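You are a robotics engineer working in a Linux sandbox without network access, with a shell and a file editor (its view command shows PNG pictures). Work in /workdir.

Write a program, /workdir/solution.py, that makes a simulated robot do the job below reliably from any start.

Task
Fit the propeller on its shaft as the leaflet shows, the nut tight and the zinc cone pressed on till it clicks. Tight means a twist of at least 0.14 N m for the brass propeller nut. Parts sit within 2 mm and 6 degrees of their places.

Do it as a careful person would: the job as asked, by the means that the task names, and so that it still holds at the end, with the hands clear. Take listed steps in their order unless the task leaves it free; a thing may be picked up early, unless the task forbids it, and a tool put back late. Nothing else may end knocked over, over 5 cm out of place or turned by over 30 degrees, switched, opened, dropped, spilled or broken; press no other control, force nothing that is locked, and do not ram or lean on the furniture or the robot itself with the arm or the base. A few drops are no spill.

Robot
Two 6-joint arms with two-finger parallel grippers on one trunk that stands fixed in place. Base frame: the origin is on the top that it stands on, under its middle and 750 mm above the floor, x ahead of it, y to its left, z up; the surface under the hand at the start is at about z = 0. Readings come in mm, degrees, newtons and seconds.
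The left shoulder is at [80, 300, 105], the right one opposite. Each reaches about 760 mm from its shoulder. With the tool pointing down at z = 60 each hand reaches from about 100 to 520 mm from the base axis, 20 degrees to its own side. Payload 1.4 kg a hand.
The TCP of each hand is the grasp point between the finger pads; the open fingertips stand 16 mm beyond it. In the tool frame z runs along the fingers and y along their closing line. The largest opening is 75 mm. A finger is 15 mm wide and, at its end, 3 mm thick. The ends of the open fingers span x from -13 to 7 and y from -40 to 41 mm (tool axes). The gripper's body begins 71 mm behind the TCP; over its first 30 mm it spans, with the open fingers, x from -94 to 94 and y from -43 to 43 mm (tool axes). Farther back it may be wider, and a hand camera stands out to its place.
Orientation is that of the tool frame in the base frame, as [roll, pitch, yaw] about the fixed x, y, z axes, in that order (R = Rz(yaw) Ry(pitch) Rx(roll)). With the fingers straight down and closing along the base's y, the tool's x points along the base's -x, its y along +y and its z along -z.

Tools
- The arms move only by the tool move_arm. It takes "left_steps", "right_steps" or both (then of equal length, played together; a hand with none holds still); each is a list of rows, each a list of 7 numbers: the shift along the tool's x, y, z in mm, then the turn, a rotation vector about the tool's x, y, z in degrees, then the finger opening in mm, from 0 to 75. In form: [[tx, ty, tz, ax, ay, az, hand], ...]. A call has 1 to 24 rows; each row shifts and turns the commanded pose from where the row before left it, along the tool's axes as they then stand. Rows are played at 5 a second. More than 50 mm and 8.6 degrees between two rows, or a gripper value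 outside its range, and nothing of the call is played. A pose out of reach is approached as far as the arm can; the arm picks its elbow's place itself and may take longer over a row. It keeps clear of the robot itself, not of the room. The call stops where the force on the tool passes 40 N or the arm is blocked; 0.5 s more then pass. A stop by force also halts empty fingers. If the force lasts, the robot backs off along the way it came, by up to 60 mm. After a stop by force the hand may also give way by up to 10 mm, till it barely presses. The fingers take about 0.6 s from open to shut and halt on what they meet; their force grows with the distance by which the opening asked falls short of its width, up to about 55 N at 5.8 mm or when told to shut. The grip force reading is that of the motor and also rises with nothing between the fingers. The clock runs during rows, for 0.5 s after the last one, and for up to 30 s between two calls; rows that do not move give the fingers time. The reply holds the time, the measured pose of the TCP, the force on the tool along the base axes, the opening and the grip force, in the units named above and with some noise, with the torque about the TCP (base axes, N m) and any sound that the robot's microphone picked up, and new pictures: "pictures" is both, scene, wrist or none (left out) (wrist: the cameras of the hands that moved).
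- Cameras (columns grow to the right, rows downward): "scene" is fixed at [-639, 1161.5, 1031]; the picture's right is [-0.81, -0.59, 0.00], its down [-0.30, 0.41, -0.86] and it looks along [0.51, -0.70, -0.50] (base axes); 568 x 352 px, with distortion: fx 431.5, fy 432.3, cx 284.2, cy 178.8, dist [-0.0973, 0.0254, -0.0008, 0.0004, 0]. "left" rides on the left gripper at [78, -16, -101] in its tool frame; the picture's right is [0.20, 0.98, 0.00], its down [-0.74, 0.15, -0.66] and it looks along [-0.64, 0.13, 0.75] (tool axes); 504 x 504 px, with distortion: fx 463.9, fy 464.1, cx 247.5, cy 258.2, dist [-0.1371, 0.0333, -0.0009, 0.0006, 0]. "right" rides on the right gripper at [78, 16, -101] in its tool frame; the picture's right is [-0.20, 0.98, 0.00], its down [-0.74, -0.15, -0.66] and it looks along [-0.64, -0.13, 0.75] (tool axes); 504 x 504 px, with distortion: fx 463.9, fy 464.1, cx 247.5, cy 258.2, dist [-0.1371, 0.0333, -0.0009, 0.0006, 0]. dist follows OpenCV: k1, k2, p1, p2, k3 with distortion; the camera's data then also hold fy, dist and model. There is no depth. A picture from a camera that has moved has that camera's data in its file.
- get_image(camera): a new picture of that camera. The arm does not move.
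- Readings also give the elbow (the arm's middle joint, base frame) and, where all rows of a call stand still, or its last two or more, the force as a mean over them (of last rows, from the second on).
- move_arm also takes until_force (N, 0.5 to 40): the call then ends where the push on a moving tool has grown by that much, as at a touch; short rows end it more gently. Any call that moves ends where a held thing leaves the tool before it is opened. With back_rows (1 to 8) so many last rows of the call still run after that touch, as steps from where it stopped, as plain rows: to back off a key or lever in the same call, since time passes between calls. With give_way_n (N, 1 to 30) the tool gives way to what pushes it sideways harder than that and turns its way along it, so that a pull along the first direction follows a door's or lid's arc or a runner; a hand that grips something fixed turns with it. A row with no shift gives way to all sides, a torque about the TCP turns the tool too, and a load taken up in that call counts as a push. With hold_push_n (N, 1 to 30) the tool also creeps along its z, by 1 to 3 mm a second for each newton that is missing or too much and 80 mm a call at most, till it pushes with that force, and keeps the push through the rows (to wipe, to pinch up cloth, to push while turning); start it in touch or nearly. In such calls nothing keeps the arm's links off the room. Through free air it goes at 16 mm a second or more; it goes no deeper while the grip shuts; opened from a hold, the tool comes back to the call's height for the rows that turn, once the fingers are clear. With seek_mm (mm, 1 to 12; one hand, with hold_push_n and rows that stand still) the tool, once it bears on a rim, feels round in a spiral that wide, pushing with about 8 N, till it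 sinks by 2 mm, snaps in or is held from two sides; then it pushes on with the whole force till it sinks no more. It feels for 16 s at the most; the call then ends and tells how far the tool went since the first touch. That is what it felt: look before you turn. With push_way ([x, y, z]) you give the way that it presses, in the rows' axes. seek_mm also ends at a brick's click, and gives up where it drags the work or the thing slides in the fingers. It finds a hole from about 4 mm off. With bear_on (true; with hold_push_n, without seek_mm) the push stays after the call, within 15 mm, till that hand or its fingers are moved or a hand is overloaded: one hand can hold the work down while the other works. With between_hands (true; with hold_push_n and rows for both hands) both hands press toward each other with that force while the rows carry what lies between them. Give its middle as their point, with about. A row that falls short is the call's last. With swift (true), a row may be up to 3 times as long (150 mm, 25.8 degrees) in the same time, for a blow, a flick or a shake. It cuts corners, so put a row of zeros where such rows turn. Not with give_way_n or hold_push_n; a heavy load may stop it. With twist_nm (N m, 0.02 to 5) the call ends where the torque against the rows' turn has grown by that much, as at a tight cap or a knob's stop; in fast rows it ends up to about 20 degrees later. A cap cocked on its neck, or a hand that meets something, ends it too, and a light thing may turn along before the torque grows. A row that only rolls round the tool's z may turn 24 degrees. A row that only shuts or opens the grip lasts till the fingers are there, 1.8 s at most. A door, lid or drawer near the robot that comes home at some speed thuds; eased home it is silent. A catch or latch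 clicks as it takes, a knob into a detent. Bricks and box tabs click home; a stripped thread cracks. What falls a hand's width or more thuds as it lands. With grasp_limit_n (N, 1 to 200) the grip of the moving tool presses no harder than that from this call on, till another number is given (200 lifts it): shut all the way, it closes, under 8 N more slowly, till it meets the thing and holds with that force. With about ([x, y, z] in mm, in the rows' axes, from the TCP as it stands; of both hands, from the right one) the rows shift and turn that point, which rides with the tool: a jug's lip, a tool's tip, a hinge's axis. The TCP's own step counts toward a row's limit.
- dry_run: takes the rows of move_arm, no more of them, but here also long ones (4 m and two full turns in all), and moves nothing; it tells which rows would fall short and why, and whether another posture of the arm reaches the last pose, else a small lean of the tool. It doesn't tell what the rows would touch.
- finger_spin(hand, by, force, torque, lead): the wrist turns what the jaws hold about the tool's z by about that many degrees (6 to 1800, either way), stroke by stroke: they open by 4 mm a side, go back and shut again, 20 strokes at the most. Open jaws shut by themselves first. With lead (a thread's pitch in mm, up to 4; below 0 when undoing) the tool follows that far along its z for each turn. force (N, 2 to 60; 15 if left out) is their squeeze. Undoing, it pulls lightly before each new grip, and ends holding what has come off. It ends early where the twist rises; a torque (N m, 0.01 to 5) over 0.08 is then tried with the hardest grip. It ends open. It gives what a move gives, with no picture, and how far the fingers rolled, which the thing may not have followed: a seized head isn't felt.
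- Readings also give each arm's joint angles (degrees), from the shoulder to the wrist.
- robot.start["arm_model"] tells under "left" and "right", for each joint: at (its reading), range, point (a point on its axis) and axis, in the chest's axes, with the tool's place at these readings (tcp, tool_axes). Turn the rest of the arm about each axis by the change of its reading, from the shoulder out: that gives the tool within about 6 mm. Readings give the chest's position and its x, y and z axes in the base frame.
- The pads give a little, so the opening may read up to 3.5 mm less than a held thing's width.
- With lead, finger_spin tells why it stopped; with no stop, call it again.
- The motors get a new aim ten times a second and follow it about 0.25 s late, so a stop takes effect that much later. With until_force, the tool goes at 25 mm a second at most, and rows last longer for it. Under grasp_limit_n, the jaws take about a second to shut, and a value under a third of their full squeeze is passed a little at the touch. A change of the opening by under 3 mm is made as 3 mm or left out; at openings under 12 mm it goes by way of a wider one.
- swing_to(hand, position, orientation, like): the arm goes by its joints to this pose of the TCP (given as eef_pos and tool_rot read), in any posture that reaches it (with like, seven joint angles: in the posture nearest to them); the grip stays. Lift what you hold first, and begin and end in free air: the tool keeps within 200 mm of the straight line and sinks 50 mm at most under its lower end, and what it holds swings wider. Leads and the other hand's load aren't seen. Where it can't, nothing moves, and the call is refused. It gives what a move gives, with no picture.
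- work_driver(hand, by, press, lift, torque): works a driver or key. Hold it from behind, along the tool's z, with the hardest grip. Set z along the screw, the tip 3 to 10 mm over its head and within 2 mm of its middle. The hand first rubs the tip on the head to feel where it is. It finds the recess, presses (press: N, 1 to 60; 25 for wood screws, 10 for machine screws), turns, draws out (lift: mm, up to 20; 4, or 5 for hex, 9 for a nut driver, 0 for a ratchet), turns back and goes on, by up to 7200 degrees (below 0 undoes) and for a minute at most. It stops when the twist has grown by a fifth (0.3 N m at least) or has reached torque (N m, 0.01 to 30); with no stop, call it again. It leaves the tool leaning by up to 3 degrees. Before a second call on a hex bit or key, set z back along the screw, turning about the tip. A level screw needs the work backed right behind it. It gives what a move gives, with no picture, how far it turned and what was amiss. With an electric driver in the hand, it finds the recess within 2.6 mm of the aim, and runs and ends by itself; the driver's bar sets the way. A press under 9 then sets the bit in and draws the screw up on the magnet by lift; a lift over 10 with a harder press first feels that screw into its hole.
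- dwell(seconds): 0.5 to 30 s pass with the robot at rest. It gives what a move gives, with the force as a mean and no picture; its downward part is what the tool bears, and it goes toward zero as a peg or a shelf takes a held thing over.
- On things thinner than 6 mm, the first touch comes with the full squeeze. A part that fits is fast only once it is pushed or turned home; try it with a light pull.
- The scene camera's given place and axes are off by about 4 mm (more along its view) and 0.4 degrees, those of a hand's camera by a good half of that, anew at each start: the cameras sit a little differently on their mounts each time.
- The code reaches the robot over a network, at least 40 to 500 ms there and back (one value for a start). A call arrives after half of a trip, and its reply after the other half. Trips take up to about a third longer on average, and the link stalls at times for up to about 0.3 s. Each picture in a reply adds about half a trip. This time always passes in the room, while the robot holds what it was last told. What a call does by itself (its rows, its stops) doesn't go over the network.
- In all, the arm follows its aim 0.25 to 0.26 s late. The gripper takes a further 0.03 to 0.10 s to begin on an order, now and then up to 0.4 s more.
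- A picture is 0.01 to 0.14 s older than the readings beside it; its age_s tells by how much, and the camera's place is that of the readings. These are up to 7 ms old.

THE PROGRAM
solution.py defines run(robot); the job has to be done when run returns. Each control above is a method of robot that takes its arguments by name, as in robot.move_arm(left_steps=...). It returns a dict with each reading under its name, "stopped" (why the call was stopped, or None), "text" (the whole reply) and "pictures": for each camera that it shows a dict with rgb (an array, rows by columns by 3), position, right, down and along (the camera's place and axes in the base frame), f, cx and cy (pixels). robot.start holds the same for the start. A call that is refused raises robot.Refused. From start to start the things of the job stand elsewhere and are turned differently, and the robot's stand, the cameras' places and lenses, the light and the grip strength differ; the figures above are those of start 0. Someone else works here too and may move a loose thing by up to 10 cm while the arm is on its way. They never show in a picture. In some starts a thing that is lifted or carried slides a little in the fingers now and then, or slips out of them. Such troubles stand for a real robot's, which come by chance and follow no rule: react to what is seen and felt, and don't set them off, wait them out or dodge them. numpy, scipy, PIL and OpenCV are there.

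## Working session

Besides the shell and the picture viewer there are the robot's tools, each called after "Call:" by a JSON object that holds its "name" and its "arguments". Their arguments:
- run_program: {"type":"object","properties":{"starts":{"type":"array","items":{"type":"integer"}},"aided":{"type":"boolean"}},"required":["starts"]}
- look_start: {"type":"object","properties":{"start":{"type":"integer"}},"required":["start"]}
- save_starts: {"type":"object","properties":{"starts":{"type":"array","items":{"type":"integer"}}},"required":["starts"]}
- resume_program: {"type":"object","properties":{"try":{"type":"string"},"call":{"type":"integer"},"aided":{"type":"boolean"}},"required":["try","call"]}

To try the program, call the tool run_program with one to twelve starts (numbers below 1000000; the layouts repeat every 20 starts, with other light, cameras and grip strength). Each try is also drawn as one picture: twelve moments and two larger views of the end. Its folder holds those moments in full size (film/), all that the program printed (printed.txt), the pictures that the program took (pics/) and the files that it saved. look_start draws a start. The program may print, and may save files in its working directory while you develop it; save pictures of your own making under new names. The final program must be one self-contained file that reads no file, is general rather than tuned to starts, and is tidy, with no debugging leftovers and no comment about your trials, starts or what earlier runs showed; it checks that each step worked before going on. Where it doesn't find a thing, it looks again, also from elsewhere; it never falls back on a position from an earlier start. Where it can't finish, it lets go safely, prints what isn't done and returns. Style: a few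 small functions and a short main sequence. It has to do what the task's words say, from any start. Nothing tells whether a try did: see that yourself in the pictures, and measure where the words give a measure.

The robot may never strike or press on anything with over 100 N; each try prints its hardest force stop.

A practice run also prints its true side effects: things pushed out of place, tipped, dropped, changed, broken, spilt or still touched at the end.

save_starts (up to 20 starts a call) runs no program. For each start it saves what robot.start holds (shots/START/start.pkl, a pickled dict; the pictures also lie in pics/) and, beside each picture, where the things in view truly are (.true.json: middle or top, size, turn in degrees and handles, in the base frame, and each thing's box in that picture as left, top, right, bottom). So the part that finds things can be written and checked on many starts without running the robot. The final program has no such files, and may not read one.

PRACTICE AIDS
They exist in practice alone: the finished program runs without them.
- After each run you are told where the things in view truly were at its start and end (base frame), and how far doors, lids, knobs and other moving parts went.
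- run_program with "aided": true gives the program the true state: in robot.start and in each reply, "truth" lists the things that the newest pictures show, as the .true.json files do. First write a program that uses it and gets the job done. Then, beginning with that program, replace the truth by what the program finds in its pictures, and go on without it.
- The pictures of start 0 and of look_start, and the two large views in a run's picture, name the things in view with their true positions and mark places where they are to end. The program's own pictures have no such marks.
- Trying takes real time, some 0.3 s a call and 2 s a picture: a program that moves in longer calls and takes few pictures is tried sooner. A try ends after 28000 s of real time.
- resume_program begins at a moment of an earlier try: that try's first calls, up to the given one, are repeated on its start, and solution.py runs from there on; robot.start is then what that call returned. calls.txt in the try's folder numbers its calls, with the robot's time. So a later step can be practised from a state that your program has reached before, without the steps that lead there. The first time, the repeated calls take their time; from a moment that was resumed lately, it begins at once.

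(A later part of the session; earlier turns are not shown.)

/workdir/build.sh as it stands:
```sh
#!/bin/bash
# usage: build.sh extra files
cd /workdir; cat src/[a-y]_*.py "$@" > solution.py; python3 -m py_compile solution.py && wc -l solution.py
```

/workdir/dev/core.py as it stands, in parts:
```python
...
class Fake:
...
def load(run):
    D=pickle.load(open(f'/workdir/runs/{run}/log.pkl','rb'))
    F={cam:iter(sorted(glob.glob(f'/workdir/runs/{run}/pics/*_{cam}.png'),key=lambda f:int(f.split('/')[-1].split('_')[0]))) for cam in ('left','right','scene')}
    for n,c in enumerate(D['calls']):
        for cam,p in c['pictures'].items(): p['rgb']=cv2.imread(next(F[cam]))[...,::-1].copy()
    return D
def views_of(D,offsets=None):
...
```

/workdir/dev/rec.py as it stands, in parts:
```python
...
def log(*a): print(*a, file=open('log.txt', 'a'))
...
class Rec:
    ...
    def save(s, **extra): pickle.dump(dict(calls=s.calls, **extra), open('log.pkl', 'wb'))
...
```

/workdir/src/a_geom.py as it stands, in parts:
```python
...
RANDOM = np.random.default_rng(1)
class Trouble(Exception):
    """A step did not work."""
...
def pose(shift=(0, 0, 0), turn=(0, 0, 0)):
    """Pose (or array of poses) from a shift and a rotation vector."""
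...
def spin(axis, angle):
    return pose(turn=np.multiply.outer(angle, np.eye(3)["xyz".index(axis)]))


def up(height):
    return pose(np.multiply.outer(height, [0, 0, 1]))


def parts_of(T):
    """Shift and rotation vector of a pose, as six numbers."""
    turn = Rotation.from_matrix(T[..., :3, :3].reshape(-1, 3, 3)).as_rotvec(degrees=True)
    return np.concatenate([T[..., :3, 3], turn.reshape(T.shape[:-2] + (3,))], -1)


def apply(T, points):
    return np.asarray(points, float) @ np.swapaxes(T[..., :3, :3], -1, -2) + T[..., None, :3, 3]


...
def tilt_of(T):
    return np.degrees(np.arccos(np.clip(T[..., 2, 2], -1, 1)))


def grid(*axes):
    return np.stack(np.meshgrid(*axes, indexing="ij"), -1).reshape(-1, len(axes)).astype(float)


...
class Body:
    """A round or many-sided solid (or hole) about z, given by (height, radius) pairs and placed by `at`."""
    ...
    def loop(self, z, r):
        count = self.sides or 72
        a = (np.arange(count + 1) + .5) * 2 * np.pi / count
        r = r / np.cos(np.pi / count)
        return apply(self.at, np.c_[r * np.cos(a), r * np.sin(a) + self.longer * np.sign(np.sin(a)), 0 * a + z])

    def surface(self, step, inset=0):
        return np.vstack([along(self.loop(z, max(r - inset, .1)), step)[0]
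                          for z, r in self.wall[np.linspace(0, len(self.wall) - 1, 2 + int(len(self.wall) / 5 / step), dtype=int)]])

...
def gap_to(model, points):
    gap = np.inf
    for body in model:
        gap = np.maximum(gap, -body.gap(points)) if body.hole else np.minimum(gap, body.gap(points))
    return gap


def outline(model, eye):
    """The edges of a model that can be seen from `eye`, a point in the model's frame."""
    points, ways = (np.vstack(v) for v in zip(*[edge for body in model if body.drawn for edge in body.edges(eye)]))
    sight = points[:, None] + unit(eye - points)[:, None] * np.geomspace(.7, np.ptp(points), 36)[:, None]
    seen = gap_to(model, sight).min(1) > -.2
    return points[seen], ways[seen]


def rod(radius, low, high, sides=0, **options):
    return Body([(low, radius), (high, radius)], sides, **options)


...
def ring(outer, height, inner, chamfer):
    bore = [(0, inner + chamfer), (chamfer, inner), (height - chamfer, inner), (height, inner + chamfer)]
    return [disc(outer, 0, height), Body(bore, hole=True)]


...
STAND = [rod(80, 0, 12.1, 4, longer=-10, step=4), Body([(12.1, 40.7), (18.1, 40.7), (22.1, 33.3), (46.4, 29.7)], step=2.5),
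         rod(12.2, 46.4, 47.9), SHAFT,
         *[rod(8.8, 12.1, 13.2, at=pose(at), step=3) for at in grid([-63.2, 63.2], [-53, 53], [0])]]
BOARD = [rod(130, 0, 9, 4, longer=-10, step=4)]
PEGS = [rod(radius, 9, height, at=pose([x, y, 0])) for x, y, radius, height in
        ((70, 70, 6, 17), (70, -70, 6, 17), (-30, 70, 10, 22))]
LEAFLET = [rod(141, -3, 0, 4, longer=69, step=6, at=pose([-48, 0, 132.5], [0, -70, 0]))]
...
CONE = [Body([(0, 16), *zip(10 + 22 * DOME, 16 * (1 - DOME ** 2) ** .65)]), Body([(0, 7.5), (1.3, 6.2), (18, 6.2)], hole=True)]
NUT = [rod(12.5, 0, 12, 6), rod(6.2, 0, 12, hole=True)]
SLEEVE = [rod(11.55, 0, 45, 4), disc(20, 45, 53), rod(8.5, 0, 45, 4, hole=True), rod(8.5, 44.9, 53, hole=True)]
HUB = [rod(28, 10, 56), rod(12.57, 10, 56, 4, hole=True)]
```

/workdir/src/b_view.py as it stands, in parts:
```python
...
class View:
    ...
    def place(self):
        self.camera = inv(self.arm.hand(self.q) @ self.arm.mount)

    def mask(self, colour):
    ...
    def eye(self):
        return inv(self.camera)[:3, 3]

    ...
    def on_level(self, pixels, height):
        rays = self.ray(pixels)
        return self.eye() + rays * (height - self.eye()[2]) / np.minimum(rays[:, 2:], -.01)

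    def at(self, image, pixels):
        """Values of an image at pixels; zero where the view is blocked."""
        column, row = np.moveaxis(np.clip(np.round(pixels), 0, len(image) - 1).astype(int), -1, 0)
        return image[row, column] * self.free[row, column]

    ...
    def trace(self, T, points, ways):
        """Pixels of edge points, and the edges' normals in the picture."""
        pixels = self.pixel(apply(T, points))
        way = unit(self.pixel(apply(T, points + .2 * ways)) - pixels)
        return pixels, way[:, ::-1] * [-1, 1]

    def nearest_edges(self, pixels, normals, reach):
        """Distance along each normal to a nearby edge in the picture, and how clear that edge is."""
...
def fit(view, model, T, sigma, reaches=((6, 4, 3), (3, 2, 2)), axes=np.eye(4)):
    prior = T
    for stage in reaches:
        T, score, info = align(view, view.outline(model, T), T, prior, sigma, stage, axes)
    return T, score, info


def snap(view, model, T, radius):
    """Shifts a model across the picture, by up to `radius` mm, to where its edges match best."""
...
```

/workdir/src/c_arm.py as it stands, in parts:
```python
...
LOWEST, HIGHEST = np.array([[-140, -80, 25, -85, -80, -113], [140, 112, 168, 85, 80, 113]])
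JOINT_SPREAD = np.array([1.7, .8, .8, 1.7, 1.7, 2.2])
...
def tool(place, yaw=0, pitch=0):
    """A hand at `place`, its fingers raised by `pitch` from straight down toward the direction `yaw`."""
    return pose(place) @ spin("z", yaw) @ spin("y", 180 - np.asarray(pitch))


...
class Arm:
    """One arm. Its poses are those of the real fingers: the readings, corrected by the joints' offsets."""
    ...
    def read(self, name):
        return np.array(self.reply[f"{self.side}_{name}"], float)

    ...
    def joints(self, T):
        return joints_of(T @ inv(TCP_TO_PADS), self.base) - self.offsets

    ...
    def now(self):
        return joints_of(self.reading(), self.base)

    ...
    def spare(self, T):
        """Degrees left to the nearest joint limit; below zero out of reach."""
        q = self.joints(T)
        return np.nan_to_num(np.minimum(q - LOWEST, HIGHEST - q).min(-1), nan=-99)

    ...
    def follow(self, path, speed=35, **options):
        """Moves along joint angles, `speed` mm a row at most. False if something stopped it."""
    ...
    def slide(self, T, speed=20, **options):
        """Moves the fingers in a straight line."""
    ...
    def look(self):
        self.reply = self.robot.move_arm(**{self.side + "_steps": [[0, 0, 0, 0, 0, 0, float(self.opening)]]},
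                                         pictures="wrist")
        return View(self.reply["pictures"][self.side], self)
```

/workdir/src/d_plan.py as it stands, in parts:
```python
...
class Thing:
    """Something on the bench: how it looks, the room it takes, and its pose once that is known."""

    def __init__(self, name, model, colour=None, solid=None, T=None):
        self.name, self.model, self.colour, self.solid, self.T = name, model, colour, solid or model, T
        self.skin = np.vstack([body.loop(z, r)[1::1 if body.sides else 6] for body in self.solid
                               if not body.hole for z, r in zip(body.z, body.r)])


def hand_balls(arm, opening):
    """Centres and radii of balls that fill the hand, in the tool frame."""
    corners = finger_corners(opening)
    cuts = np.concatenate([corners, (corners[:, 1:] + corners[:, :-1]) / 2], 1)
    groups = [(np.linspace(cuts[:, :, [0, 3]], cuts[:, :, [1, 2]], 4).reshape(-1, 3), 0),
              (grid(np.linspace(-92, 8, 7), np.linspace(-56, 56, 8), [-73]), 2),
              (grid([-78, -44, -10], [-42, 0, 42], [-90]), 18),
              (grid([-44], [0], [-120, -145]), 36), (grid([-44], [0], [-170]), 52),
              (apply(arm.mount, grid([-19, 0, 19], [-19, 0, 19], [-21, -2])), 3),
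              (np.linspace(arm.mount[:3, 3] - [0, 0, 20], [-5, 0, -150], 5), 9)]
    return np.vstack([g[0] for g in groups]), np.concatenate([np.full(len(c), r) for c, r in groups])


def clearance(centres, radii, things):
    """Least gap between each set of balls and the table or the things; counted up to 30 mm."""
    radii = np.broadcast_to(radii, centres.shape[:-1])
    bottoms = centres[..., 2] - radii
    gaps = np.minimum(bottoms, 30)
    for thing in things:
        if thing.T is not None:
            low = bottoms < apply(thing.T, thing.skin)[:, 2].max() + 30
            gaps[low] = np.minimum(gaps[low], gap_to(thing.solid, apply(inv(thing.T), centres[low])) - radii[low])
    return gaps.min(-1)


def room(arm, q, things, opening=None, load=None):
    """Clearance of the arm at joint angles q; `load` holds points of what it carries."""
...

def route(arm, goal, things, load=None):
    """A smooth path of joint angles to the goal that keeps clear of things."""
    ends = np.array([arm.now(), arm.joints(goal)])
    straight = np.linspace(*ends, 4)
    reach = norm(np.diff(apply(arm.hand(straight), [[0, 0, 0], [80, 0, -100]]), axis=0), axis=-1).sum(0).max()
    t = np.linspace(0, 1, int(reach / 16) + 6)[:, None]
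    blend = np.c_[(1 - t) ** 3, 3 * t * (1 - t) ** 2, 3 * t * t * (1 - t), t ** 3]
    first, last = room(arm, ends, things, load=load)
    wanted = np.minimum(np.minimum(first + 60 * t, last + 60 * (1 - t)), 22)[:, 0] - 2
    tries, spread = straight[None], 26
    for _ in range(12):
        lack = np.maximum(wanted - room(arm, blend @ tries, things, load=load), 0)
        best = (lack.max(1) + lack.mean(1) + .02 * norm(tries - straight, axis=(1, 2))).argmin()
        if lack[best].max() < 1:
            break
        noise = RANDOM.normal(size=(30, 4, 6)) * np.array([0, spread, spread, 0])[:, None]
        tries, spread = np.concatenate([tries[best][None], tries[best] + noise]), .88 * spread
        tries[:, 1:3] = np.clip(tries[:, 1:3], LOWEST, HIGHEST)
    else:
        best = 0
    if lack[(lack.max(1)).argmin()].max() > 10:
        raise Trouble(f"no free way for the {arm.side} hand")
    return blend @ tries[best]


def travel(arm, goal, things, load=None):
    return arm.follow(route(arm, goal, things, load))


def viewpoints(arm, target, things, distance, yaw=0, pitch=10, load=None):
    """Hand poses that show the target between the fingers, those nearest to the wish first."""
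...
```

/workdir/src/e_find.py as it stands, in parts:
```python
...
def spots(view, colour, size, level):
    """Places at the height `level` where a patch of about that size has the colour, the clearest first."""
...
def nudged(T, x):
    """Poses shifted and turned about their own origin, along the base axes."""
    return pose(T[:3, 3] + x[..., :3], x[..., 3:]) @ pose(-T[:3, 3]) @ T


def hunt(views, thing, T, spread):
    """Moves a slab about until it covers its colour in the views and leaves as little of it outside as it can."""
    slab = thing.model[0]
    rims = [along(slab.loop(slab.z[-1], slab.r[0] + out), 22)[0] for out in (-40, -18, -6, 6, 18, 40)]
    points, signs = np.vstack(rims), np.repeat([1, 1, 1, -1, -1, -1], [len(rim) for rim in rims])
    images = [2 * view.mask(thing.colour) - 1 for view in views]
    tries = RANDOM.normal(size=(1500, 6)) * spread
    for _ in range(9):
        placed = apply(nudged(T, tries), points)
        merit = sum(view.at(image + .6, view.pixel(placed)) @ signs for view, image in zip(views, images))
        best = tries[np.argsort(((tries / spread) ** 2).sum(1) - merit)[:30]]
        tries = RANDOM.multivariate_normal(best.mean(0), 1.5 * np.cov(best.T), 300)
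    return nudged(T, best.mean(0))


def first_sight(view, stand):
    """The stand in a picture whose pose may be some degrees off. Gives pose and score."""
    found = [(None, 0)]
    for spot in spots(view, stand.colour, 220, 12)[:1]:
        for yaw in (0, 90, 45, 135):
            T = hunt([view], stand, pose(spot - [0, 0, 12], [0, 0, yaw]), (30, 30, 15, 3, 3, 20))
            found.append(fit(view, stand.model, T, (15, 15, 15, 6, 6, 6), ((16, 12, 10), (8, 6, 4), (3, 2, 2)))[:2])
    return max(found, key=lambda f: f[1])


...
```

View /workdir/pics/m.png

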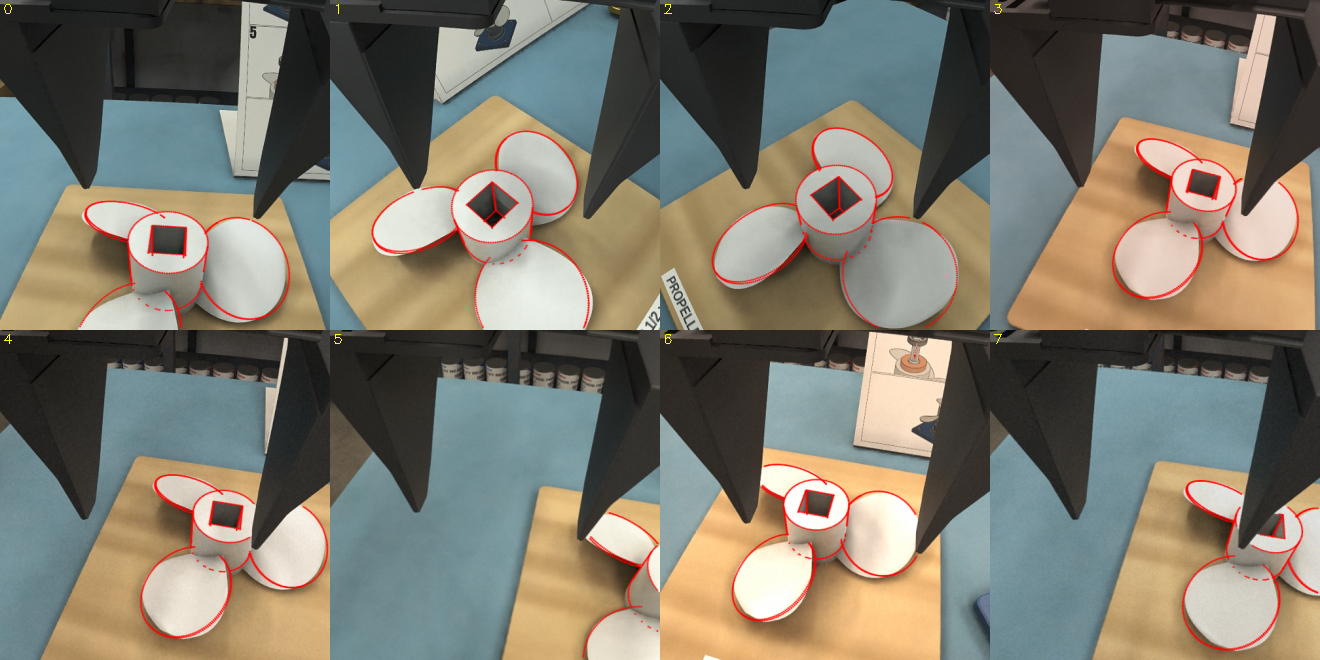

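```bash
cd /workdir/src; python3 - <<'E'
s=open('a_geom.py').read()
s=s.replace('''HUB = [rod(28, 10, 56), rod(12.57, 10, 56, 4, hole=True)]
''','''PROPELLER = [rod(27.6, 10, 56), rod(12.4, 10, 56, 4, hole=True),
             *[rod(38, -1, 1, at=spin("z", a) @ pose([60, 0, 24], [24, 11, 0]), drawn=False) for a in (37, 157, 277)]]
''')
open('a_geom.py','w').write(s)
s=open('d_plan.py').read()
s=s.replace('''    """Something on the bench: how it looks, the room it takes, and its pose once that is known."""

    def __init__(self, name, model, colour=None, solid=None, T=None):
        self.name, self.model, self.colour, self.solid, self.T = name, model, colour, solid or model, T
        self.skin = np.vstack([body.loop(z, r)[1::1 if body.sides else 6] for body in self.solid
                               if not body.hole for z, r in zip(body.z, body.r)])
''','''    """Something on the bench: how it looks, the room it takes, and its pose once that is known."""

    def __init__(self, name, model, colour=None, solid=None, T=None, margin=0):
        self.name, self.model, self.colour, self.T, self.margin = name, model, colour, T, margin
        self.solid = [body for body in solid or model if not body.hole]
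        self.skin = np.vstack([body.surface(max(5, body.r.max() / 4)) for body in self.solid])
''')
s=s.replace('''            gaps[low] = np.minimum(gaps[low], gap_to(thing.solid, apply(inv(thing.T), centres[low])) - radii[low])
''','''            gap = gap_to(thing.solid, apply(inv(thing.T), centres[low])) - radii[low] - thing.margin
            gaps[low] = np.minimum(gaps[low], gap)
''')
s=s.replace("np.linspace(-56, 56, 8), [-73]), 2)","np.linspace(-56, 56, 8), [-73]), 5)").replace("[-21, -2])), 3)","[-21, -2])), 7)")
i=s.index('def route'); j=s.index('def travel')
s=s[:i]+'''def route(arm, goal, things, load=None):
    """A smooth path of joint angles to the goal that keeps clear of things."""
    ends = np.array([arm.now(), arm.joints(goal)])
    straight = np.linspace(*ends, 4)
    length = norm(np.diff(apply(arm.hand(straight), [[0, 0, 0], [80, 0, -100]]), axis=0), axis=-1).sum(0).max()
    t = np.linspace(0, 1, int(length / 16) + 6)[:, None]
    blend = np.c_[(1 - t) ** 3, 3 * t * (1 - t) ** 2, 3 * t * t * (1 - t), t ** 3]
    first, last = room(arm, ends, things, load=load)
    wanted = np.minimum(np.minimum(first + .15 * length * t, last + .15 * length * (1 - t)), 22)[:, 0] - 2
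    best, tries = straight, straight[None]
    for spread in np.geomspace(25, 6, 14):
        lack = np.maximum(wanted - room(arm, blend @ tries, things, load=load), 0)
        k = (lack.max(1) + lack.mean(1) + .02 * norm(tries - straight, axis=(1, 2))).argmin()
        best, worst = tries[k], lack[k].max()
        if worst < 1:
            break
        tries = np.repeat(best[None], 30, 0)
        tries[1:, 1:3] = np.clip(best[1:3] + spread * RANDOM.normal(size=(29, 2, 6)), LOWEST, HIGHEST)
    if worst > 10:
        raise Trouble(f"there is no free way for the {arm.side} hand")
    return blend @ best


'''+s[j:]
open('d_plan.py','w').write(s)

s=open('e_find.py').read()
s=s.replace("        placed = apply(nudged(T, tries), points)\n","        placed = apply(nudged(T, tries), points)\n")
i=s.index('def first_sight')
s=s[:i]+'''def sight(view, thing, guesses, trust):
    """A measurement of where a thing stands before the camera, with its weights; None if it doesn't show."""
    fits = [fit(view, thing.model, T, (12, 12, 12, 5, 5, 5), ((14, 10, 8), (6, 4, 3), (3, 2, 2))) for T in guesses]
    T, score, info = max(fits, key=lambda f: f[1], default=(None, 0, None))
    if score > .53:
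        spread = inv(info) / trust + np.diag([.6, .6, .6, .15, .15, .15]) ** 2
        return view, thing, view.camera @ T, inv(np.linalg.cholesky(spread))


def sight_stand(view, stand):
    """Works in a picture whose pose is still some degrees off."""
    guesses = [hunt([view], stand, pose(spot - [0, 0, 12], [0, 0, yaw]), (30, 30, 15, 3, 3, 20))
               for spot in spots(view, stand.colour, 220, 12)[:1] for yaw in range(0, 180, 30)]
    return sight(view, stand, guesses + ([] if stand.T is None else [stand.T]), .25)


def calibrate(arms, sights):
    """Fits the joints' offsets, and the places of the things that lie flat on the table, to the measurements."""
    firsts = {thing: inv(view.camera) @ seen for view, thing, seen, _ in sights[::-1]}

    def misfit(x):
        for arm, offsets in zip(arms, x[:12].reshape(2, 6)):
            arm.offsets = offsets
        for thing, (px, py, yaw) in zip(firsts, x[12:].reshape(-1, 3)):
            thing.T = pose([px, py, 0], [0, 0, yaw])
        errors = [arm.offsets / JOINT_SPREAD for arm in arms]
        for view, thing, seen, weights in sights:
            error = inv(seen) @ view.place() @ thing.T
            errors.append(weights @ parts_of(error if error[0, 0] > 0 else error @ spin("z", 180)))
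        return np.concatenate(errors)

    start = np.concatenate([arm.offsets for arm in arms] + [parts_of(T)[[0, 1, 5]] for T in firsts.values()])
    misfit(least_squares(misfit, start, loss="soft_l1", max_nfev=15).x)
'''
open('e_find.py','w').write(s)
s=open('b_view.py').read()
s=s.replace('''        self.camera = inv(self.arm.hand(self.q) @ self.arm.mount)
''','''        """Takes up the arm's latest calibration."""
        self.camera = inv(self.arm.hand(self.q) @ self.arm.mount)
        return self.camera
''')
open('b_view.py','w').write(s)
E
cat > f_parts.py <<'E'


# ---------------------------------------------------------------- finding the parts

class Part(Thing):
    """A part to be fitted.

    `seat` is the height of its foot on the shaft, `width` and `grip` tell how wide it is and how far up the
    fingertips reach at best, `tilts` are the ways in which it can lie and `period` is its symmetry.
    """

    def __init__(self, name, model, colour, seat, width, grip, tilts=(0, 25), period=0, solid=None):
        super().__init__(name, model, colour, solid, margin=3)
        self.seat, self.width, self.grip, self.period = seat, width, grip, period
        self.height = max(body.z[-1] for body in model)
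        self.face = np.vstack([body.surface(3, 1) for body in model if not body.hole])
        self.rests = [spin("z", way) @ spin("y", tilt) @ spin("z", yaw) for tilt in tilts
                      for way in (range(0, 360, 30) if tilt % 180 else [0]) for yaw in np.arange(0, period or 1, 22.5)]
        self.fitted = False

    def lowest(self, T):
        return apply(T, self.skin)[..., 2].min(-1)

    def centre(self, T=None):
        return ((self.T if T is None else T) @ up(self.height / 2))[..., :3, 3]


def make_parts():
    return [Part("thrust washer", ring(19, 9, 8.7, 1.5), "brass", 47.9, 38, 1.5),
            Part("propeller", PROPELLER, "grey", 56.9, 56, 43, (0,), 360, [rod(28, 0, 56), rod(98, 4, 39)]),
            Part("sleeve", SLEEVE, "orange", 67.9, 40, 44, (0, 20, 55, 80, 180), 90),
            Part("spacer", ring(15, 8, 8.7, 1.2), "grey", 120.9, 30, 1.5),
            Part("lock washer", ring(16, 2.5, 6.4, .9), "grey", 128.9, 32, -4),
            Part("nut", NUT, "brass", 131.4, 25, 2.5, (0, 30), 60),
            Part("cone", CONE, "grey", 143.4, 32, 1.5, (0, 25, 122))]


def edge_match(view, model, T):
    """Share of a model's edges that the picture shows, with all directions counting alike."""
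    pixels, normals = view.trace(T, *view.outline(model, T))
    if len(pixels) < 12:
        return 0.
    distance, clear = view.nearest_edges(pixels, normals, 2)
    way = (np.arctan2(normals[:, 1], normals[:, 0]) * 6 / np.pi % 6).astype(int) % 6
    shares = np.bincount(way, clear * np.exp(-(distance / 1.2) ** 2), 6) / (np.bincount(way, minlength=6) + 1)
    return shares.mean()


def colour_match(view, part, T):
    """Shares of the part's face and of a band round it that have its colour, and the share of it that is in view."""
    pixels = view.pixel(apply(T, part.face))
    hull = cv2.fillConvexPoly(np.zeros_like(view.free), cv2.convexHull(np.int32(pixels)), 1)
    band = (cv2.dilate(hull, np.ones((21, 21))) - cv2.dilate(hull, np.ones((9, 9)))) & view.free
    mask, shown = view.mask(part.colour), view.at(view.free, pixels).mean()
    return view.at(mask, pixels).mean() / (shown + 1e-6), (mask * band).sum() / (band.sum() + 1), shown


def judge(view, part, T):
    """How well a part lying at this pose explains the picture, from 0 to 1."""
    inside, outside, shown = colour_match(view, part, T)
    aloft = max(0, part.lowest(T) - 18, -part.lowest(T))
    colour = np.clip(.5 + inside, 0, 1) * (1 - .6 * outside)
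    return edge_match(view, part.model, T) * colour * min(1, shown / .8) * np.exp(-(aloft / 14) ** 2)


def recognise(view, part, spot):
    """The pose in which the part best fits the patch at `spot`, and its score."""
    pixel, guesses = view.pixel([spot]), []
    for rest in part.rests:
        rest = pose(-apply(rest, part.face).mean(0)) @ rest
        place = view.on_level(pixel, (9 if rest[2, 2] > .99 else 2) - part.lowest(rest))[0]
        guesses.append(snap(view, part.model, pose(place) @ rest, .35 * part.width))
    guesses = guesses[:1] + sorted(guesses[1:], key=lambda guess: -guess[1])[:6]
    fits = [fit(view, part.model, T, (8, 8, 5, 8, 8, 15))[0] for T, _ in guesses]
    return max([(T, judge(view, part, T)) for T in fits], key=lambda f: f[1])
E
cat > g_bench.py <<'E'


# ---------------------------------------------------------------- the bench

class Bench:
    """The arms, and all that is known about what stands before them."""

    def __init__(self, robot):
        self.robot = robot
        self.arms = self.left, self.right = Arm(robot, "left"), Arm(robot, "right")
        self.stand = Thing("stand", STAND, "blue", margin=1)
        self.leaflet = Thing("leaflet", LEAFLET, "grey", [rod(141, -90, 0, 4, longer=69, at=LEAFLET[0].at)], margin=5)
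        self.boards = {arm: Thing("board", BOARD, "wood", BOARD + PEGS) for arm in self.arms}
        self.parts = make_parts()
        self.robot_parts = [Thing("arm's foot", [rod(50, 0, 150)], T=pose(arm.base)) for arm in self.arms]
        self.robot_parts.append(Thing("trunk", [rod(70, 0, 400)], T=pose()))
        self.unseen = [Thing("what is not seen yet", [rod(600, 0, 80, 4)], T=pose()),
                       Thing("what is not seen yet", [rod(100, 0, 300, 4, longer=500)], T=pose([560, 0, 0]))]

    def things(self, but=None):
        known = [self.stand, self.leaflet, *self.boards.values(), *self.parts, *self.robot_parts, *self.unseen]
        return [thing for thing in known if thing is not but]

    def view_of(self, arm, target, distance, yaw=0, pitch=10):
        for hand in viewpoints(arm, np.array(target, float), self.things(), distance, yaw, pitch)[:1]:
            travel(arm, hand, self.things())
        return arm.look()


def high_pose(arm, inward, pitch=5):
    """The hand drawn in, high over the table, swung by `inward` toward the middle."""
    yaw = -arm.sign * inward
    return pose(arm.base) @ spin("z", yaw) @ tool([180, 0, 175], 0, pitch)


def measure_stand(bench, arm, sights):
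    """Finds the stand and looks at it from several sides, which also shows how far the arm's readings are off."""
    for inward in (55, 30, 75, 10):
        arm.follow([arm.joints(high_pose(arm, inward))])
        first = sight_stand(arm.look(), bench.stand)
        if first:
            break
    else:
        raise Trouble("the shaft stand was not found")
    sights.append(first)
    for distance, yaw, pitch in ((270, 0, 10), (250, 50, 10), (250, -50, 10), (330, 0, 25)):
        calibrate(bench.arms, sights)
        view = bench.view_of(arm, bench.stand.T[:3, 3] + [0, 0, 45], distance, yaw, pitch)
        sights += filter(None, [sight_stand(view, bench.stand)])
    calibrate(bench.arms, sights)
    travel(arm, high_pose(arm, 0), bench.things())


def measure_board(bench, arm, sights, aims):
    """Finds an arm's board and looks it over; gives the views."""
    board, views = bench.boards[arm], [arm.look()]
    earlier = [s[0] for s in sights if s[0].arm is arm]
    board.T = hunt(views + earlier, board, pose([290, arm.base[1], 0]), (50, 90, 2, .3, .3, 8))
    views += [bench.view_of(arm, board.T[:3, 3] + aim, 300, 0, -5) for aim in aims]
    board.T = hunt(views, board, board.T, (15, 15, 2, .3, .3, 3))
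    sights += filter(None, [sight(view, board, [board.T], .04) for view in views])
    travel(arm, high_pose(arm, 0), bench.things())
    return views


def in_reach(bench, spot):
    """Whether a loose part could lie there: not in the leaflet, the stand's boss or the robot."""
    solid = [bench.leaflet, *bench.robot_parts]
    return clearance(spot[None] + [0, 0, 16], 0, solid) > -8 and norm(spot[:2] - bench.stand.T[:2, 3]) > 40


def spot_parts(bench, views, parts):
    """Finds the parts in the views; gives, for each, its likely poses with their scores, the best first."""
    found = []
    for view in views:
        view.place()
        for part in parts:
            for spot in spots(view, part.colour, 150 if part.name == "propeller" else part.width, 14)[:8]:
                if in_reach(bench, spot):
                    T, score = recognise(view, part, spot)
                    found.append((score * (1.15 - norm(T[:3, 3] - view.eye()) / 1500), part, T))
    found.sort(key=lambda f: -f[0])
    kept = []
    for score, part, T in found:
        if score > .25 and all(norm(part.centre(T) - other.centre(U)) > 22 for _, other, U in kept):
            kept.append((score, part, T))
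    return {part: [(T, score) for score, other, T in kept if other is part] for part in parts}


def survey(bench):
    """Finds everything on the bench."""
    sights = []
    for arm in bench.arms:
        arm.slide(high_pose(arm, 0), 35)
    for arm in bench.arms:
        measure_stand(bench, arm, sights)
    left_views = measure_board(bench, bench.left, sights, [(20, 0, 0), (20, -110, 0)])
    right_views = measure_board(bench, bench.right, sights, grid([-60, 110], [-100, 0, 100], [0])[[0, 2, 5, 4, 3]])
    calibrate(bench.arms, sights)
    views = left_views + right_views + [s[0] for s in sights if s[1] is bench.stand]
    for view in views:
        view.place()
    bench.leaflet.T = hunt(views, bench.leaflet, pose([560, 25, 0]), (40, 90, .5, .1, .5, 4))
    propeller = bench.parts[1]
    found = {**spot_parts(bench, left_views, [propeller]),
             **spot_parts(bench, right_views, [part for part in bench.parts if part is not propeller])}
    for part, poses in found.items():
        part.T = poses[0][0] if poses else None
    bench.unseen = []
    return found
E
cd /workdir; cat > dev/x_survey2.py <<'E'
KEY={'thrust washer':'thrust','sleeve':'sleeve','spacer':'spacer','lock washer':'lock w','nut':'propeller nut','cone':'cone','propeller':'white prop'}
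def run(robot):
    robot = Rec(robot); t=time.time()
    try:
        bench = Bench(robot); found = survey(bench)
        log('offsets', [a.offsets for a in bench.arms], time.process_time())
        for th in (bench.stand, bench.leaflet, *bench.boards.values()): log('=', th.name, parts_of(th.T)[[0,1,5]])
        for p, f in found.items(): log('=', p.name, [(p.centre(T), round(float(tilt_of(T))), round(float(s), 2)) for T, s in f[:2]])
        for p in bench.parts:
            if p.T is not None:
                arm = bench.left if p.name == 'propeller' else bench.right
                bench.view_of(arm, p.centre(), 230 if p.name == 'propeller' else 190, 0, 0)
                bench.view_of(arm, p.centre(), 170, 30, 20)
                if p.name == 'propeller': travel(arm, high_pose(arm, 0), bench.things())
    finally:
        robot.save(offsets={a.side: a.offsets for a in bench.arms}, poses={t.name+str(k): t.T for k,t in enumerate(bench.things())})
E
./build.sh dev/rec.py dev/x_survey2.py; python3 - <<'E'
exec(open('/workdir/dev/core.py').read())
t=time.time(); b=Bench(Fake(0)); print(time.time()-t)
b.stand.T=pose([287,51,0]); a=b.right
for d,y,p in ((270, 0, 10), (250, 50, 10), (250, -50, 10), (330, 0, 25)):
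    t=time.time(); H=viewpoints(a,np.array([287,51,45.]),b.things(),d,y,p); print(len(H),a.joints(H[0]),H[0][:3,3],norm((H[0]@a.mount)[:3,3]-[287,51,45]),time.time()-t)
t=time.time(); print(route(a,H[0],b.things()).shape,time.time()-t)
print([a.spare(high_pose(a,x)) for x in (0,55)])
O=pickle.load(open('dev/offs009.pkl','rb')); D=load('009_start4'); arms,V=views_of(D,O[4]); b.leaflet.T=pose([585,50,0])
t=time.time(); F=spot_parts(b,V[2:4],[b.parts[1]]); F.update(spot_parts(b,V[6:],b.parts[:1]+b.parts[2:])); print(time.time()-t)
for p,f in F.items(): print(p.name,[(p.centre(T), round(float(tilt_of(T))), round(float(s), 2)) for T, s in f[:3]])
E
```

```text
877 solution.py
1.2400705814361572
65 [59.26 14.21 81.99 73.81  0.37  2.12] [228.04 -16.09 153.03] 269.999999999732 0.011204004287719727
57 [ 52.08  20.54  76.82  76.18  -7.65 -49.6 ] [292.08 -24.25 138.65] 249.99999999975182 0.011175155639648438
37 [64.91 29.43 63.88 82.88  9.25 67.49] [213.    65.57 138.65] 249.99999999975188 0.010469675064086914
65 [ 62.1  -16.03 112.28  58.83   2.11   4.52] [181.16 -76.11 157.52] 329.9999999996723 0.010355949401855469
(26, 6) 0.00411677360534668
[np.float64(1.6778006424344056), np.float64(1.6778006424343772)]
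8.53909420967102
propeller [(array([333.76, 268.2 ,  35.19]), 0, 0.68)]
thrust washer [(array([ 437.79, -245.38,   13.57]), 22, 0.41)]
sleeve [(array([ 186.41, -113.33,   37.57]), 2, 0.66)]
spacer [(array([ 432.26, -107.9 ,    9.57]), 24, 0.3), (array([ 179.56, -200.31,   13.86]), 28, 0.27)]
lock washer [(array([ 275.17, -155.84,   15.59]), 2, 0.66), (array([380.5 , -24.67,   8.75]), 18, 0.34), (array([ 181.05, -252.58,    8.49]), 27, 0.28)]
nut [(array([ 412.27, -337.5 ,   12.73]), 0, 0.67)]
cone [(array([ 401.06, -165.04,   22.17]), 1, 0.59), (array([477.3 ,  97.23,  27.71]), 35, 0.25)]
```

```bash
cd /workdir; python3 - <<'E'
s=open('src/g_bench.py').read()
s=s.replace('''    def things(self, but=None):
        known = [self.stand, self.leaflet, *self.boards.values(), *self.parts, *self.robot_parts, *self.unseen]
        return [thing for thing in known if thing is not but]

    def view_of(self, arm, target, distance, yaw=0, pitch=10):
        for hand in viewpoints(arm, np.array(target, float), self.things(), distance, yaw, pitch)[:1]:
            travel(arm, hand, self.things())
        return arm.look()
''','''    def things(self, arm, but=None):
        """All that an arm has to keep clear of."""
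        self.other_hand.T = (self.right if arm is self.left else self.left).pose()
        known = [self.stand, self.leaflet, *self.boards.values(), *self.parts, *self.robot_parts, *self.unseen]
        return [thing for thing in known + [self.other_hand] if thing is not but]

    def view_of(self, arm, target, distance, yaw=0, pitch=10):
        for hand in viewpoints(arm, np.array(target, float), self.things(arm), distance, yaw, pitch)[:1]:
            travel(arm, hand, self.things(arm))
        return arm.look()

    def park(self, arm):
        travel(arm, high_pose(arm, -20), self.things(arm))
''')
s=s.replace('''        self.unseen = [''','''        self.other_hand = Thing("other hand", [Body([(-230, 100), (-70, 100), (16, 45)], 4)])
        self.unseen = [''')
s=s.replace('''    calibrate(bench.arms, sights)
    travel(arm, high_pose(arm, 0), bench.things())
''','''    calibrate(bench.arms, sights)
''').replace('''    board, views = bench.boards[arm], [arm.look()]
''','''    travel(arm, high_pose(arm, 0), bench.things(arm))
    board, views = bench.boards[arm], [arm.look()]
''').replace('''    travel(arm, high_pose(arm, 0), bench.things())
    return views''','''    return views''')
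s=s.replace('''    for arm in bench.arms:
        measure_stand(bench, arm, sights)
    left_views = measure_board(bench, bench.left, sights, [(20, 0, 0), (20, -110, 0)])
''','''    bench.park(bench.right)
    measure_stand(bench, bench.left, sights)
    left_views = measure_board(bench, bench.left, sights, [(20, -110, 0), (20, 0, 0)])
    bench.park(bench.left)
    measure_stand(bench, bench.right, sights)
''')
open('src/g_bench.py','w').write(s)
s=open('dev/x_survey2.py').read()
s=s.replace("travel(arm, high_pose(arm, 0), bench.things())","bench.park(arm)").replace("        for p in bench.parts:\n","        for p in bench.parts[:1]+bench.parts[2:]+bench.parts[1:2]:\n            if p.name=='propeller': bench.park(bench.right)\n").replace("bench.things())})","bench.things(bench.left))})")
open('dev/x_survey2.py','w').write(s)
E
./build.sh dev/rec.py dev/x_survey2.py
```

```text
885 solution.py
```

Call:
{"name": "run_program", "arguments": {"starts": [2,5,9,10,12,14], "aided": true}}

```text
start 2: the program ran to its end; ended at 151 s after 72 calls; force stops 0; side effects: none; picture: runs/010_start2/film.png
truly, at the start (base frame, mm): propeller shaft stand middle [203.0, -18.0, 80.0], turned -112.0 degrees; brass thrust washer middle [284.0, -173.0, 14.0], turned 11.0 degrees; white propeller middle [270.0, 219.0, 37.0], turned -90.0 degrees; orange drive sleeve middle [150.0, -169.0, 36.0], turned 59.0 degrees; steel spacer middle [254.0, -271.0, 13.0], turned 158.0 degrees; dark lock washer middle [232.0, -202.0, 18.0], turned -90.0 degrees; brass propeller nut middle [283.0, -353.0, 15.0], turned -128.0 degrees; zinc nose cone middle [319.0, -278.0, 25.0], turned -48.0 degrees; hardware board middle [262.0, -272.0, 11.0], turned -90.0 degrees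; propeller board middle [266.0, 228.0, 11.0], turned -90.0 degrees; propeller leaflet middle [533.0, 62.0, 133.0], turned -92.0 degrees
truly, at the end (base frame, mm): propeller shaft stand middle [203.0, -18.0, 80.0], turned -112.0 degrees; brass thrust washer middle [284.0, -173.0, 14.0], turned 11.0 degrees; white propeller middle [270.0, 219.0, 37.0], turned -90.0 degrees; orange drive sleeve middle [150.0, -169.0, 36.0], turned 59.0 degrees; steel spacer middle [254.0, -271.0, 13.0], turned 158.0 degrees; dark lock washer middle [232.0, -202.0, 18.0], turned -90.0 degrees; brass propeller nut middle [283.0, -353.0, 15.0], turned -128.0 degrees; zinc nose cone middle [319.0, -278.0, 25.0], turned -48.0 degrees; hardware board middle [262.0, -272.0, 11.0], turned -90.0 degrees; propeller board middle [266.0, 228.0, 11.0], turned -90.0 degrees; used spark plug middle [210.0, -695.0, 45.0], turned -180.0 degrees; used spark plug middle [174.0, -695.0, 45.0], turned -180.0 degrees; spark plug block middle [174.0, -695.0, 15.0], turned -180.0 degrees; propeller leaflet middle [533.0, 62.0, 133.0], turned -92.0 degrees

start 5: the program ran to its end; ended at 137 s after 76 calls; force stops 0; side effects: none; picture: runs/010_start5/film.png
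truly, at the start (base frame, mm): propeller shaft stand middle [211.0, 52.0, 80.0], turned -69.0 degrees; brass thrust washer middle [422.0, -108.0, 14.0], turned 165.0 degrees; white propeller middle [330.0, 303.0, 37.0], turned -90.0 degrees; orange drive sleeve middle [351.0, -166.0, 36.0], turned 16.0 degrees; steel spacer middle [226.0, -112.0, 13.0], turned -166.0 degrees; dark lock washer middle [296.0, -118.0, 18.0], turned -90.0 degrees; brass propeller nut middle [358.0, -289.0, 15.0], turned -12.0 degrees; zinc nose cone middle [417.0, -284.0, 25.0], turned 10.0 degrees; propeller board middle [327.0, 312.0, 11.0], turned -90.0 degrees; hardware board middle [326.0, -188.0, 11.0], turned -90.0 degrees; propeller leaflet middle [590.0, 60.0, 133.0], turned -89.0 degrees
truly, at the end (base frame, mm): propeller shaft stand middle [211.0, 52.0, 80.0], turned -69.0 degrees; brass thrust washer middle [422.0, -108.0, 14.0], turned 165.0 degrees; white propeller middle [330.0, 303.0, 37.0], turned -90.0 degrees; orange drive sleeve middle [335.0, -295.0, 21.0], turned -9.0 degrees; brass propeller nut middle [363.0, -294.0, 15.0], turned -6.0 degrees; zinc nose cone middle [417.0, -284.0, 25.0], turned 10.0 degrees; propeller board middle [327.0, 312.0, 11.0], turned -90.0 degrees; hardware board middle [326.0, -188.0, 11.0], turned -90.0 degrees; used spark plug middle [260.0, -595.0, 45.0], turned -180.0 degrees; spark plug block middle [224.0, -595.0, 15.0], turned -180.0 degrees; spark plug tester middle [445.0, -700.0, 68.0], turned -90.0 degrees
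truly, parts that move: plug tester hood turns from 0 (shut) to 100 (open) degrees: -0 at the start, -0 to -0 on the way, -0 at the end

start 9: the program ran to its end; ended at 158 s after 76 calls; force stops 0; side effects: none; picture: runs/010_start9/film.png
truly, at the start (base frame, mm): propeller shaft stand middle [173.0, -76.0, 80.0], turned -79.0 degrees; brass thrust washer middle [365.0, -406.0, 14.0], turned -141.0 degrees; white propeller middle [280.0, 164.0, 37.0], turned -91.0 degrees; orange drive sleeve middle [399.0, -326.0, 36.0], turned 104.0 degrees; steel spacer middle [332.0, -338.0, 13.0], turned 23.0 degrees; dark lock washer middle [242.0, -257.0, 18.0], turned -91.0 degrees; brass propeller nut middle [390.0, -204.0, 13.0], turned -41.0 degrees; zinc nose cone middle [309.0, -485.0, 14.0], turned -61.0 degrees; hardware board middle [271.0, -327.0, 11.0], turned -91.0 degrees; propeller board middle [276.0, 173.0, 11.0], turned -91.0 degrees; propeller leaflet middle [535.0, -75.0, 133.0], turned -90.0 degrees
truly, at the end (base frame, mm): propeller shaft stand middle [173.0, -76.0, 80.0], turned -79.0 degrees; brass thrust washer middle [365.0, -406.0, 14.0], turned -141.0 degrees; white propeller middle [280.0, 164.0, 37.0], turned -91.0 degrees; orange drive sleeve middle [399.0, -326.0, 36.0], turned 104.0 degrees; steel spacer middle [332.0, -338.0, 13.0], turned 23.0 degrees; dark lock washer middle [242.0, -257.0, 18.0], turned -91.0 degrees; brass propeller nut middle [409.0, -123.0, 6.0], turned -64.0 degrees; zinc nose cone middle [309.0, -485.0, 14.0], turned -61.0 degrees; hardware board middle [271.0, -327.0, 11.0], turned -91.0 degrees; propeller board middle [276.0, 173.0, 11.0], turned -91.0 degrees; propeller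 leaflet middle [535.0, -75.0, 133.0], turned -90.0 degrees
truly, parts that move: plug tester hood turns from 0 (shut) to 100 (open) degrees: -0 at the start, -0 to -0 on the way, -0 at the end; spark plug tester test key slides from 0 (shut) to 2 (open) mm: -0 at the start, -0 to -0 on the way, -0 at the end

start 10: the program ran to its end; ended at 139 s after 76 calls; force stops 0; side effects: none; picture: runs/010_start10/film.png
truly, at the start (base frame, mm): propeller shaft stand middle [211.0, -61.0, 80.0], turned 7.0 degrees; brass thrust washer middle [336.0, -188.0, 14.0], turned -177.0 degrees; white propeller middle [319.0, 216.0, 37.0], turned -90.0 degrees; orange drive sleeve middle [467.0, -229.0, 25.0], turned 162.0 degrees; steel spacer middle [399.0, -388.0, 13.0], turned 25.0 degrees; dark lock washer middle [285.0, -205.0, 18.0], turned -90.0 degrees; brass propeller nut middle [429.0, -315.0, 15.0], turned 130.0 degrees; zinc nose cone middle [214.0, -221.0, 25.0], turned 93.0 degrees; hardware board middle [315.0, -275.0, 11.0], turned -90.0 degrees; propeller board middle [315.0, 225.0, 11.0], turned -90.0 degrees; propeller leaflet middle [585.0, -25.0, 133.0], turned -90.0 degrees; used spark plug middle [260.0, -695.0, 45.0], turned -180.0 degrees; used spark plug middle [224.0, -695.0, 45.0], turned -180.0 degrees
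truly, at the end (base frame, mm): propeller shaft stand middle [211.0, -61.0, 80.0], turned 7.0 degrees; brass thrust washer middle [336.0, -188.0, 14.0], turned -177.0 degrees; white propeller middle [319.0, 216.0, 37.0], turned -90.0 degrees; orange drive sleeve middle [467.0, -229.0, 25.0], turned 162.0 degrees; steel spacer middle [399.0, -388.0, 13.0], turned 25.0 degrees; dark lock washer middle [285.0, -205.0, 18.0], turned -90.0 degrees; brass propeller nut middle [429.0, -315.0, 15.0], turned 130.0 degrees; zinc nose cone middle [214.0, -221.0, 25.0], turned 93.0 degrees; hardware board middle [315.0, -275.0, 11.0], turned -90.0 degrees; propeller board middle [315.0, 225.0, 11.0], turned -90.0 degrees; used spark plug middle [260.0, -695.0, 45.0], turned -180.0 degrees; used spark plug middle [224.0, -695.0, 45.0], turned -180.0 degrees; spark plug block middle [224.0, -695.0, 15.0], turned -180.0 degrees
truly, parts that move: plug tester hood turns from 0 (shut) to 100 (open) degrees: -0 at the start, -0 to -0 on the way, -0 at the end; spark plug tester test key slides from 0 (shut) to 2 (open) mm: -0 at the start, -0 to -0 on the way, -0 at the end

start 12: the program ran to its end; ended at 155 s after 75 calls; force stops 0; side effects: none; picture: runs/010_start12/film.png
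truly, at the start (base frame, mm): propeller shaft stand middle [172.0, 58.0, 80.0], turned 101.0 degrees; brass thrust washer middle [377.0, -83.0, 14.0], turned -147.0 degrees; white propeller middle [340.0, 273.0, 37.0], turned -180.0 degrees; orange drive sleeve middle [365.0, -146.0, 36.0], turned -171.0 degrees; steel spacer middle [284.0, -299.0, 11.0], turned -36.0 degrees; dark lock washer middle [235.0, -105.0, 18.0], turned -90.0 degrees; brass propeller nut middle [169.0, -137.0, 15.0], turned -100.0 degrees; zinc nose cone middle [390.0, -288.0, 25.0], turned 90.0 degrees; propeller board middle [265.0, 325.0, 11.0], turned -90.0 degrees; hardware board middle [265.0, -175.0, 11.0], turned -90.0 degrees; propeller leaflet middle [535.0, 89.0, 133.0], turned -90.0 degrees; used spark plug middle [210.0, -595.0, 45.0], turned -180.0 degrees; spark plug tester middle [395.0, -700.0, 68.0], turned -90.0 degrees
truly, at the end (base frame, mm): propeller shaft stand middle [172.0, 58.0, 80.0], turned 101.0 degrees; white propeller middle [340.0, 273.0, 37.0], turned -180.0 degrees; steel spacer middle [284.0, -299.0, 11.0], turned -36.0 degrees; dark lock washer middle [235.0, -105.0, 18.0], turned -90.0 degrees; brass propeller nut middle [169.0, -137.0, 15.0], turned -100.0 degrees; zinc nose cone middle [390.0, -288.0, 25.0], turned 90.0 degrees; propeller board middle [265.0, 325.0, 11.0], turned -90.0 degrees; hardware board middle [265.0, -175.0, 11.0], turned -90.0 degrees; used spark plug middle [210.0, -595.0, 45.0], turned -180.0 degrees; spark plug tester middle [395.0, -700.0, 68.0], turned -90.0 degrees; propeller leaflet middle [535.0, 89.0, 133.0], turned -90.0 degrees
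truly, parts that move: plug tester hood turns from 0 (shut) to 100 (open) degrees: -0 at the start, -0 to -0 on the way, -0 at the end; spark plug tester test key slides from 0 (shut) to 2 (open) mm: -0 at the start, -0 to -0 on the way, -0 at the end

start 14: the program ran to its end; ended at 142 s after 72 calls; force stops 0; side effects: none; picture: runs/010_start14/film.png
truly, at the start (base frame, mm): propeller shaft stand middle [300.0, -37.0, 80.0], turned -83.0 degrees; brass thrust washer middle [349.0, -188.0, 14.0], turned 5.0 degrees; white propeller middle [319.0, 216.0, 37.0], turned -90.0 degrees; orange drive sleeve middle [503.0, -396.0, 16.0], turned 159.0 degrees; steel spacer middle [442.0, -155.0, 10.0], turned -52.0 degrees; dark lock washer middle [285.0, -205.0, 18.0], turned -90.0 degrees; brass propeller nut middle [451.0, -290.0, 12.0], turned 147.0 degrees; zinc nose cone middle [301.0, -391.0, 25.0], turned 149.0 degrees; hardware board middle [315.0, -275.0, 11.0], turned -90.0 degrees; propeller board middle [315.0, 225.0, 11.0], turned -90.0 degrees; propeller leaflet middle [589.0, -28.0, 133.0], turned -90.0 degrees; used spark plug middle [260.0, -695.0, 45.0], turned -180.0 degrees; used spark plug middle [224.0, -695.0, 45.0], turned -180.0 degrees; spark plug block middle [224.0, -695.0, 15.0], turned -180.0 degrees
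truly, at the end (base frame, mm): propeller shaft stand middle [300.0, -37.0, 80.0], turned -83.0 degrees; brass thrust washer middle [349.0, -188.0, 14.0], turned 5.0 degrees; white propeller middle [319.0, 216.0, 37.0], turned -90.0 degrees; orange drive sleeve middle [503.0, -396.0, 16.0], turned 159.0 degrees; steel spacer middle [442.0, -155.0, 10.0], turned -52.0 degrees; dark lock washer middle [285.0, -205.0, 18.0], turned -90.0 degrees; brass propeller nut middle [451.0, -290.0, 12.0], turned 147.0 degrees; zinc nose cone middle [301.0, -391.0, 25.0], turned 149.0 degrees; hardware board middle [315.0, -275.0, 11.0], turned -90.0 degrees; propeller board middle [315.0, 225.0, 11.0], turned -90.0 degrees; used spark plug middle [260.0, -695.0, 45.0], turned -180.0 degrees; spark plug block middle [224.0, -695.0, 15.0], turned -180.0 degrees
truly, parts that move: plug tester hood turns from 0 (shut) to 100 (open) degrees: -0 at the start, -0 to -0 on the way, -0 at the end
```

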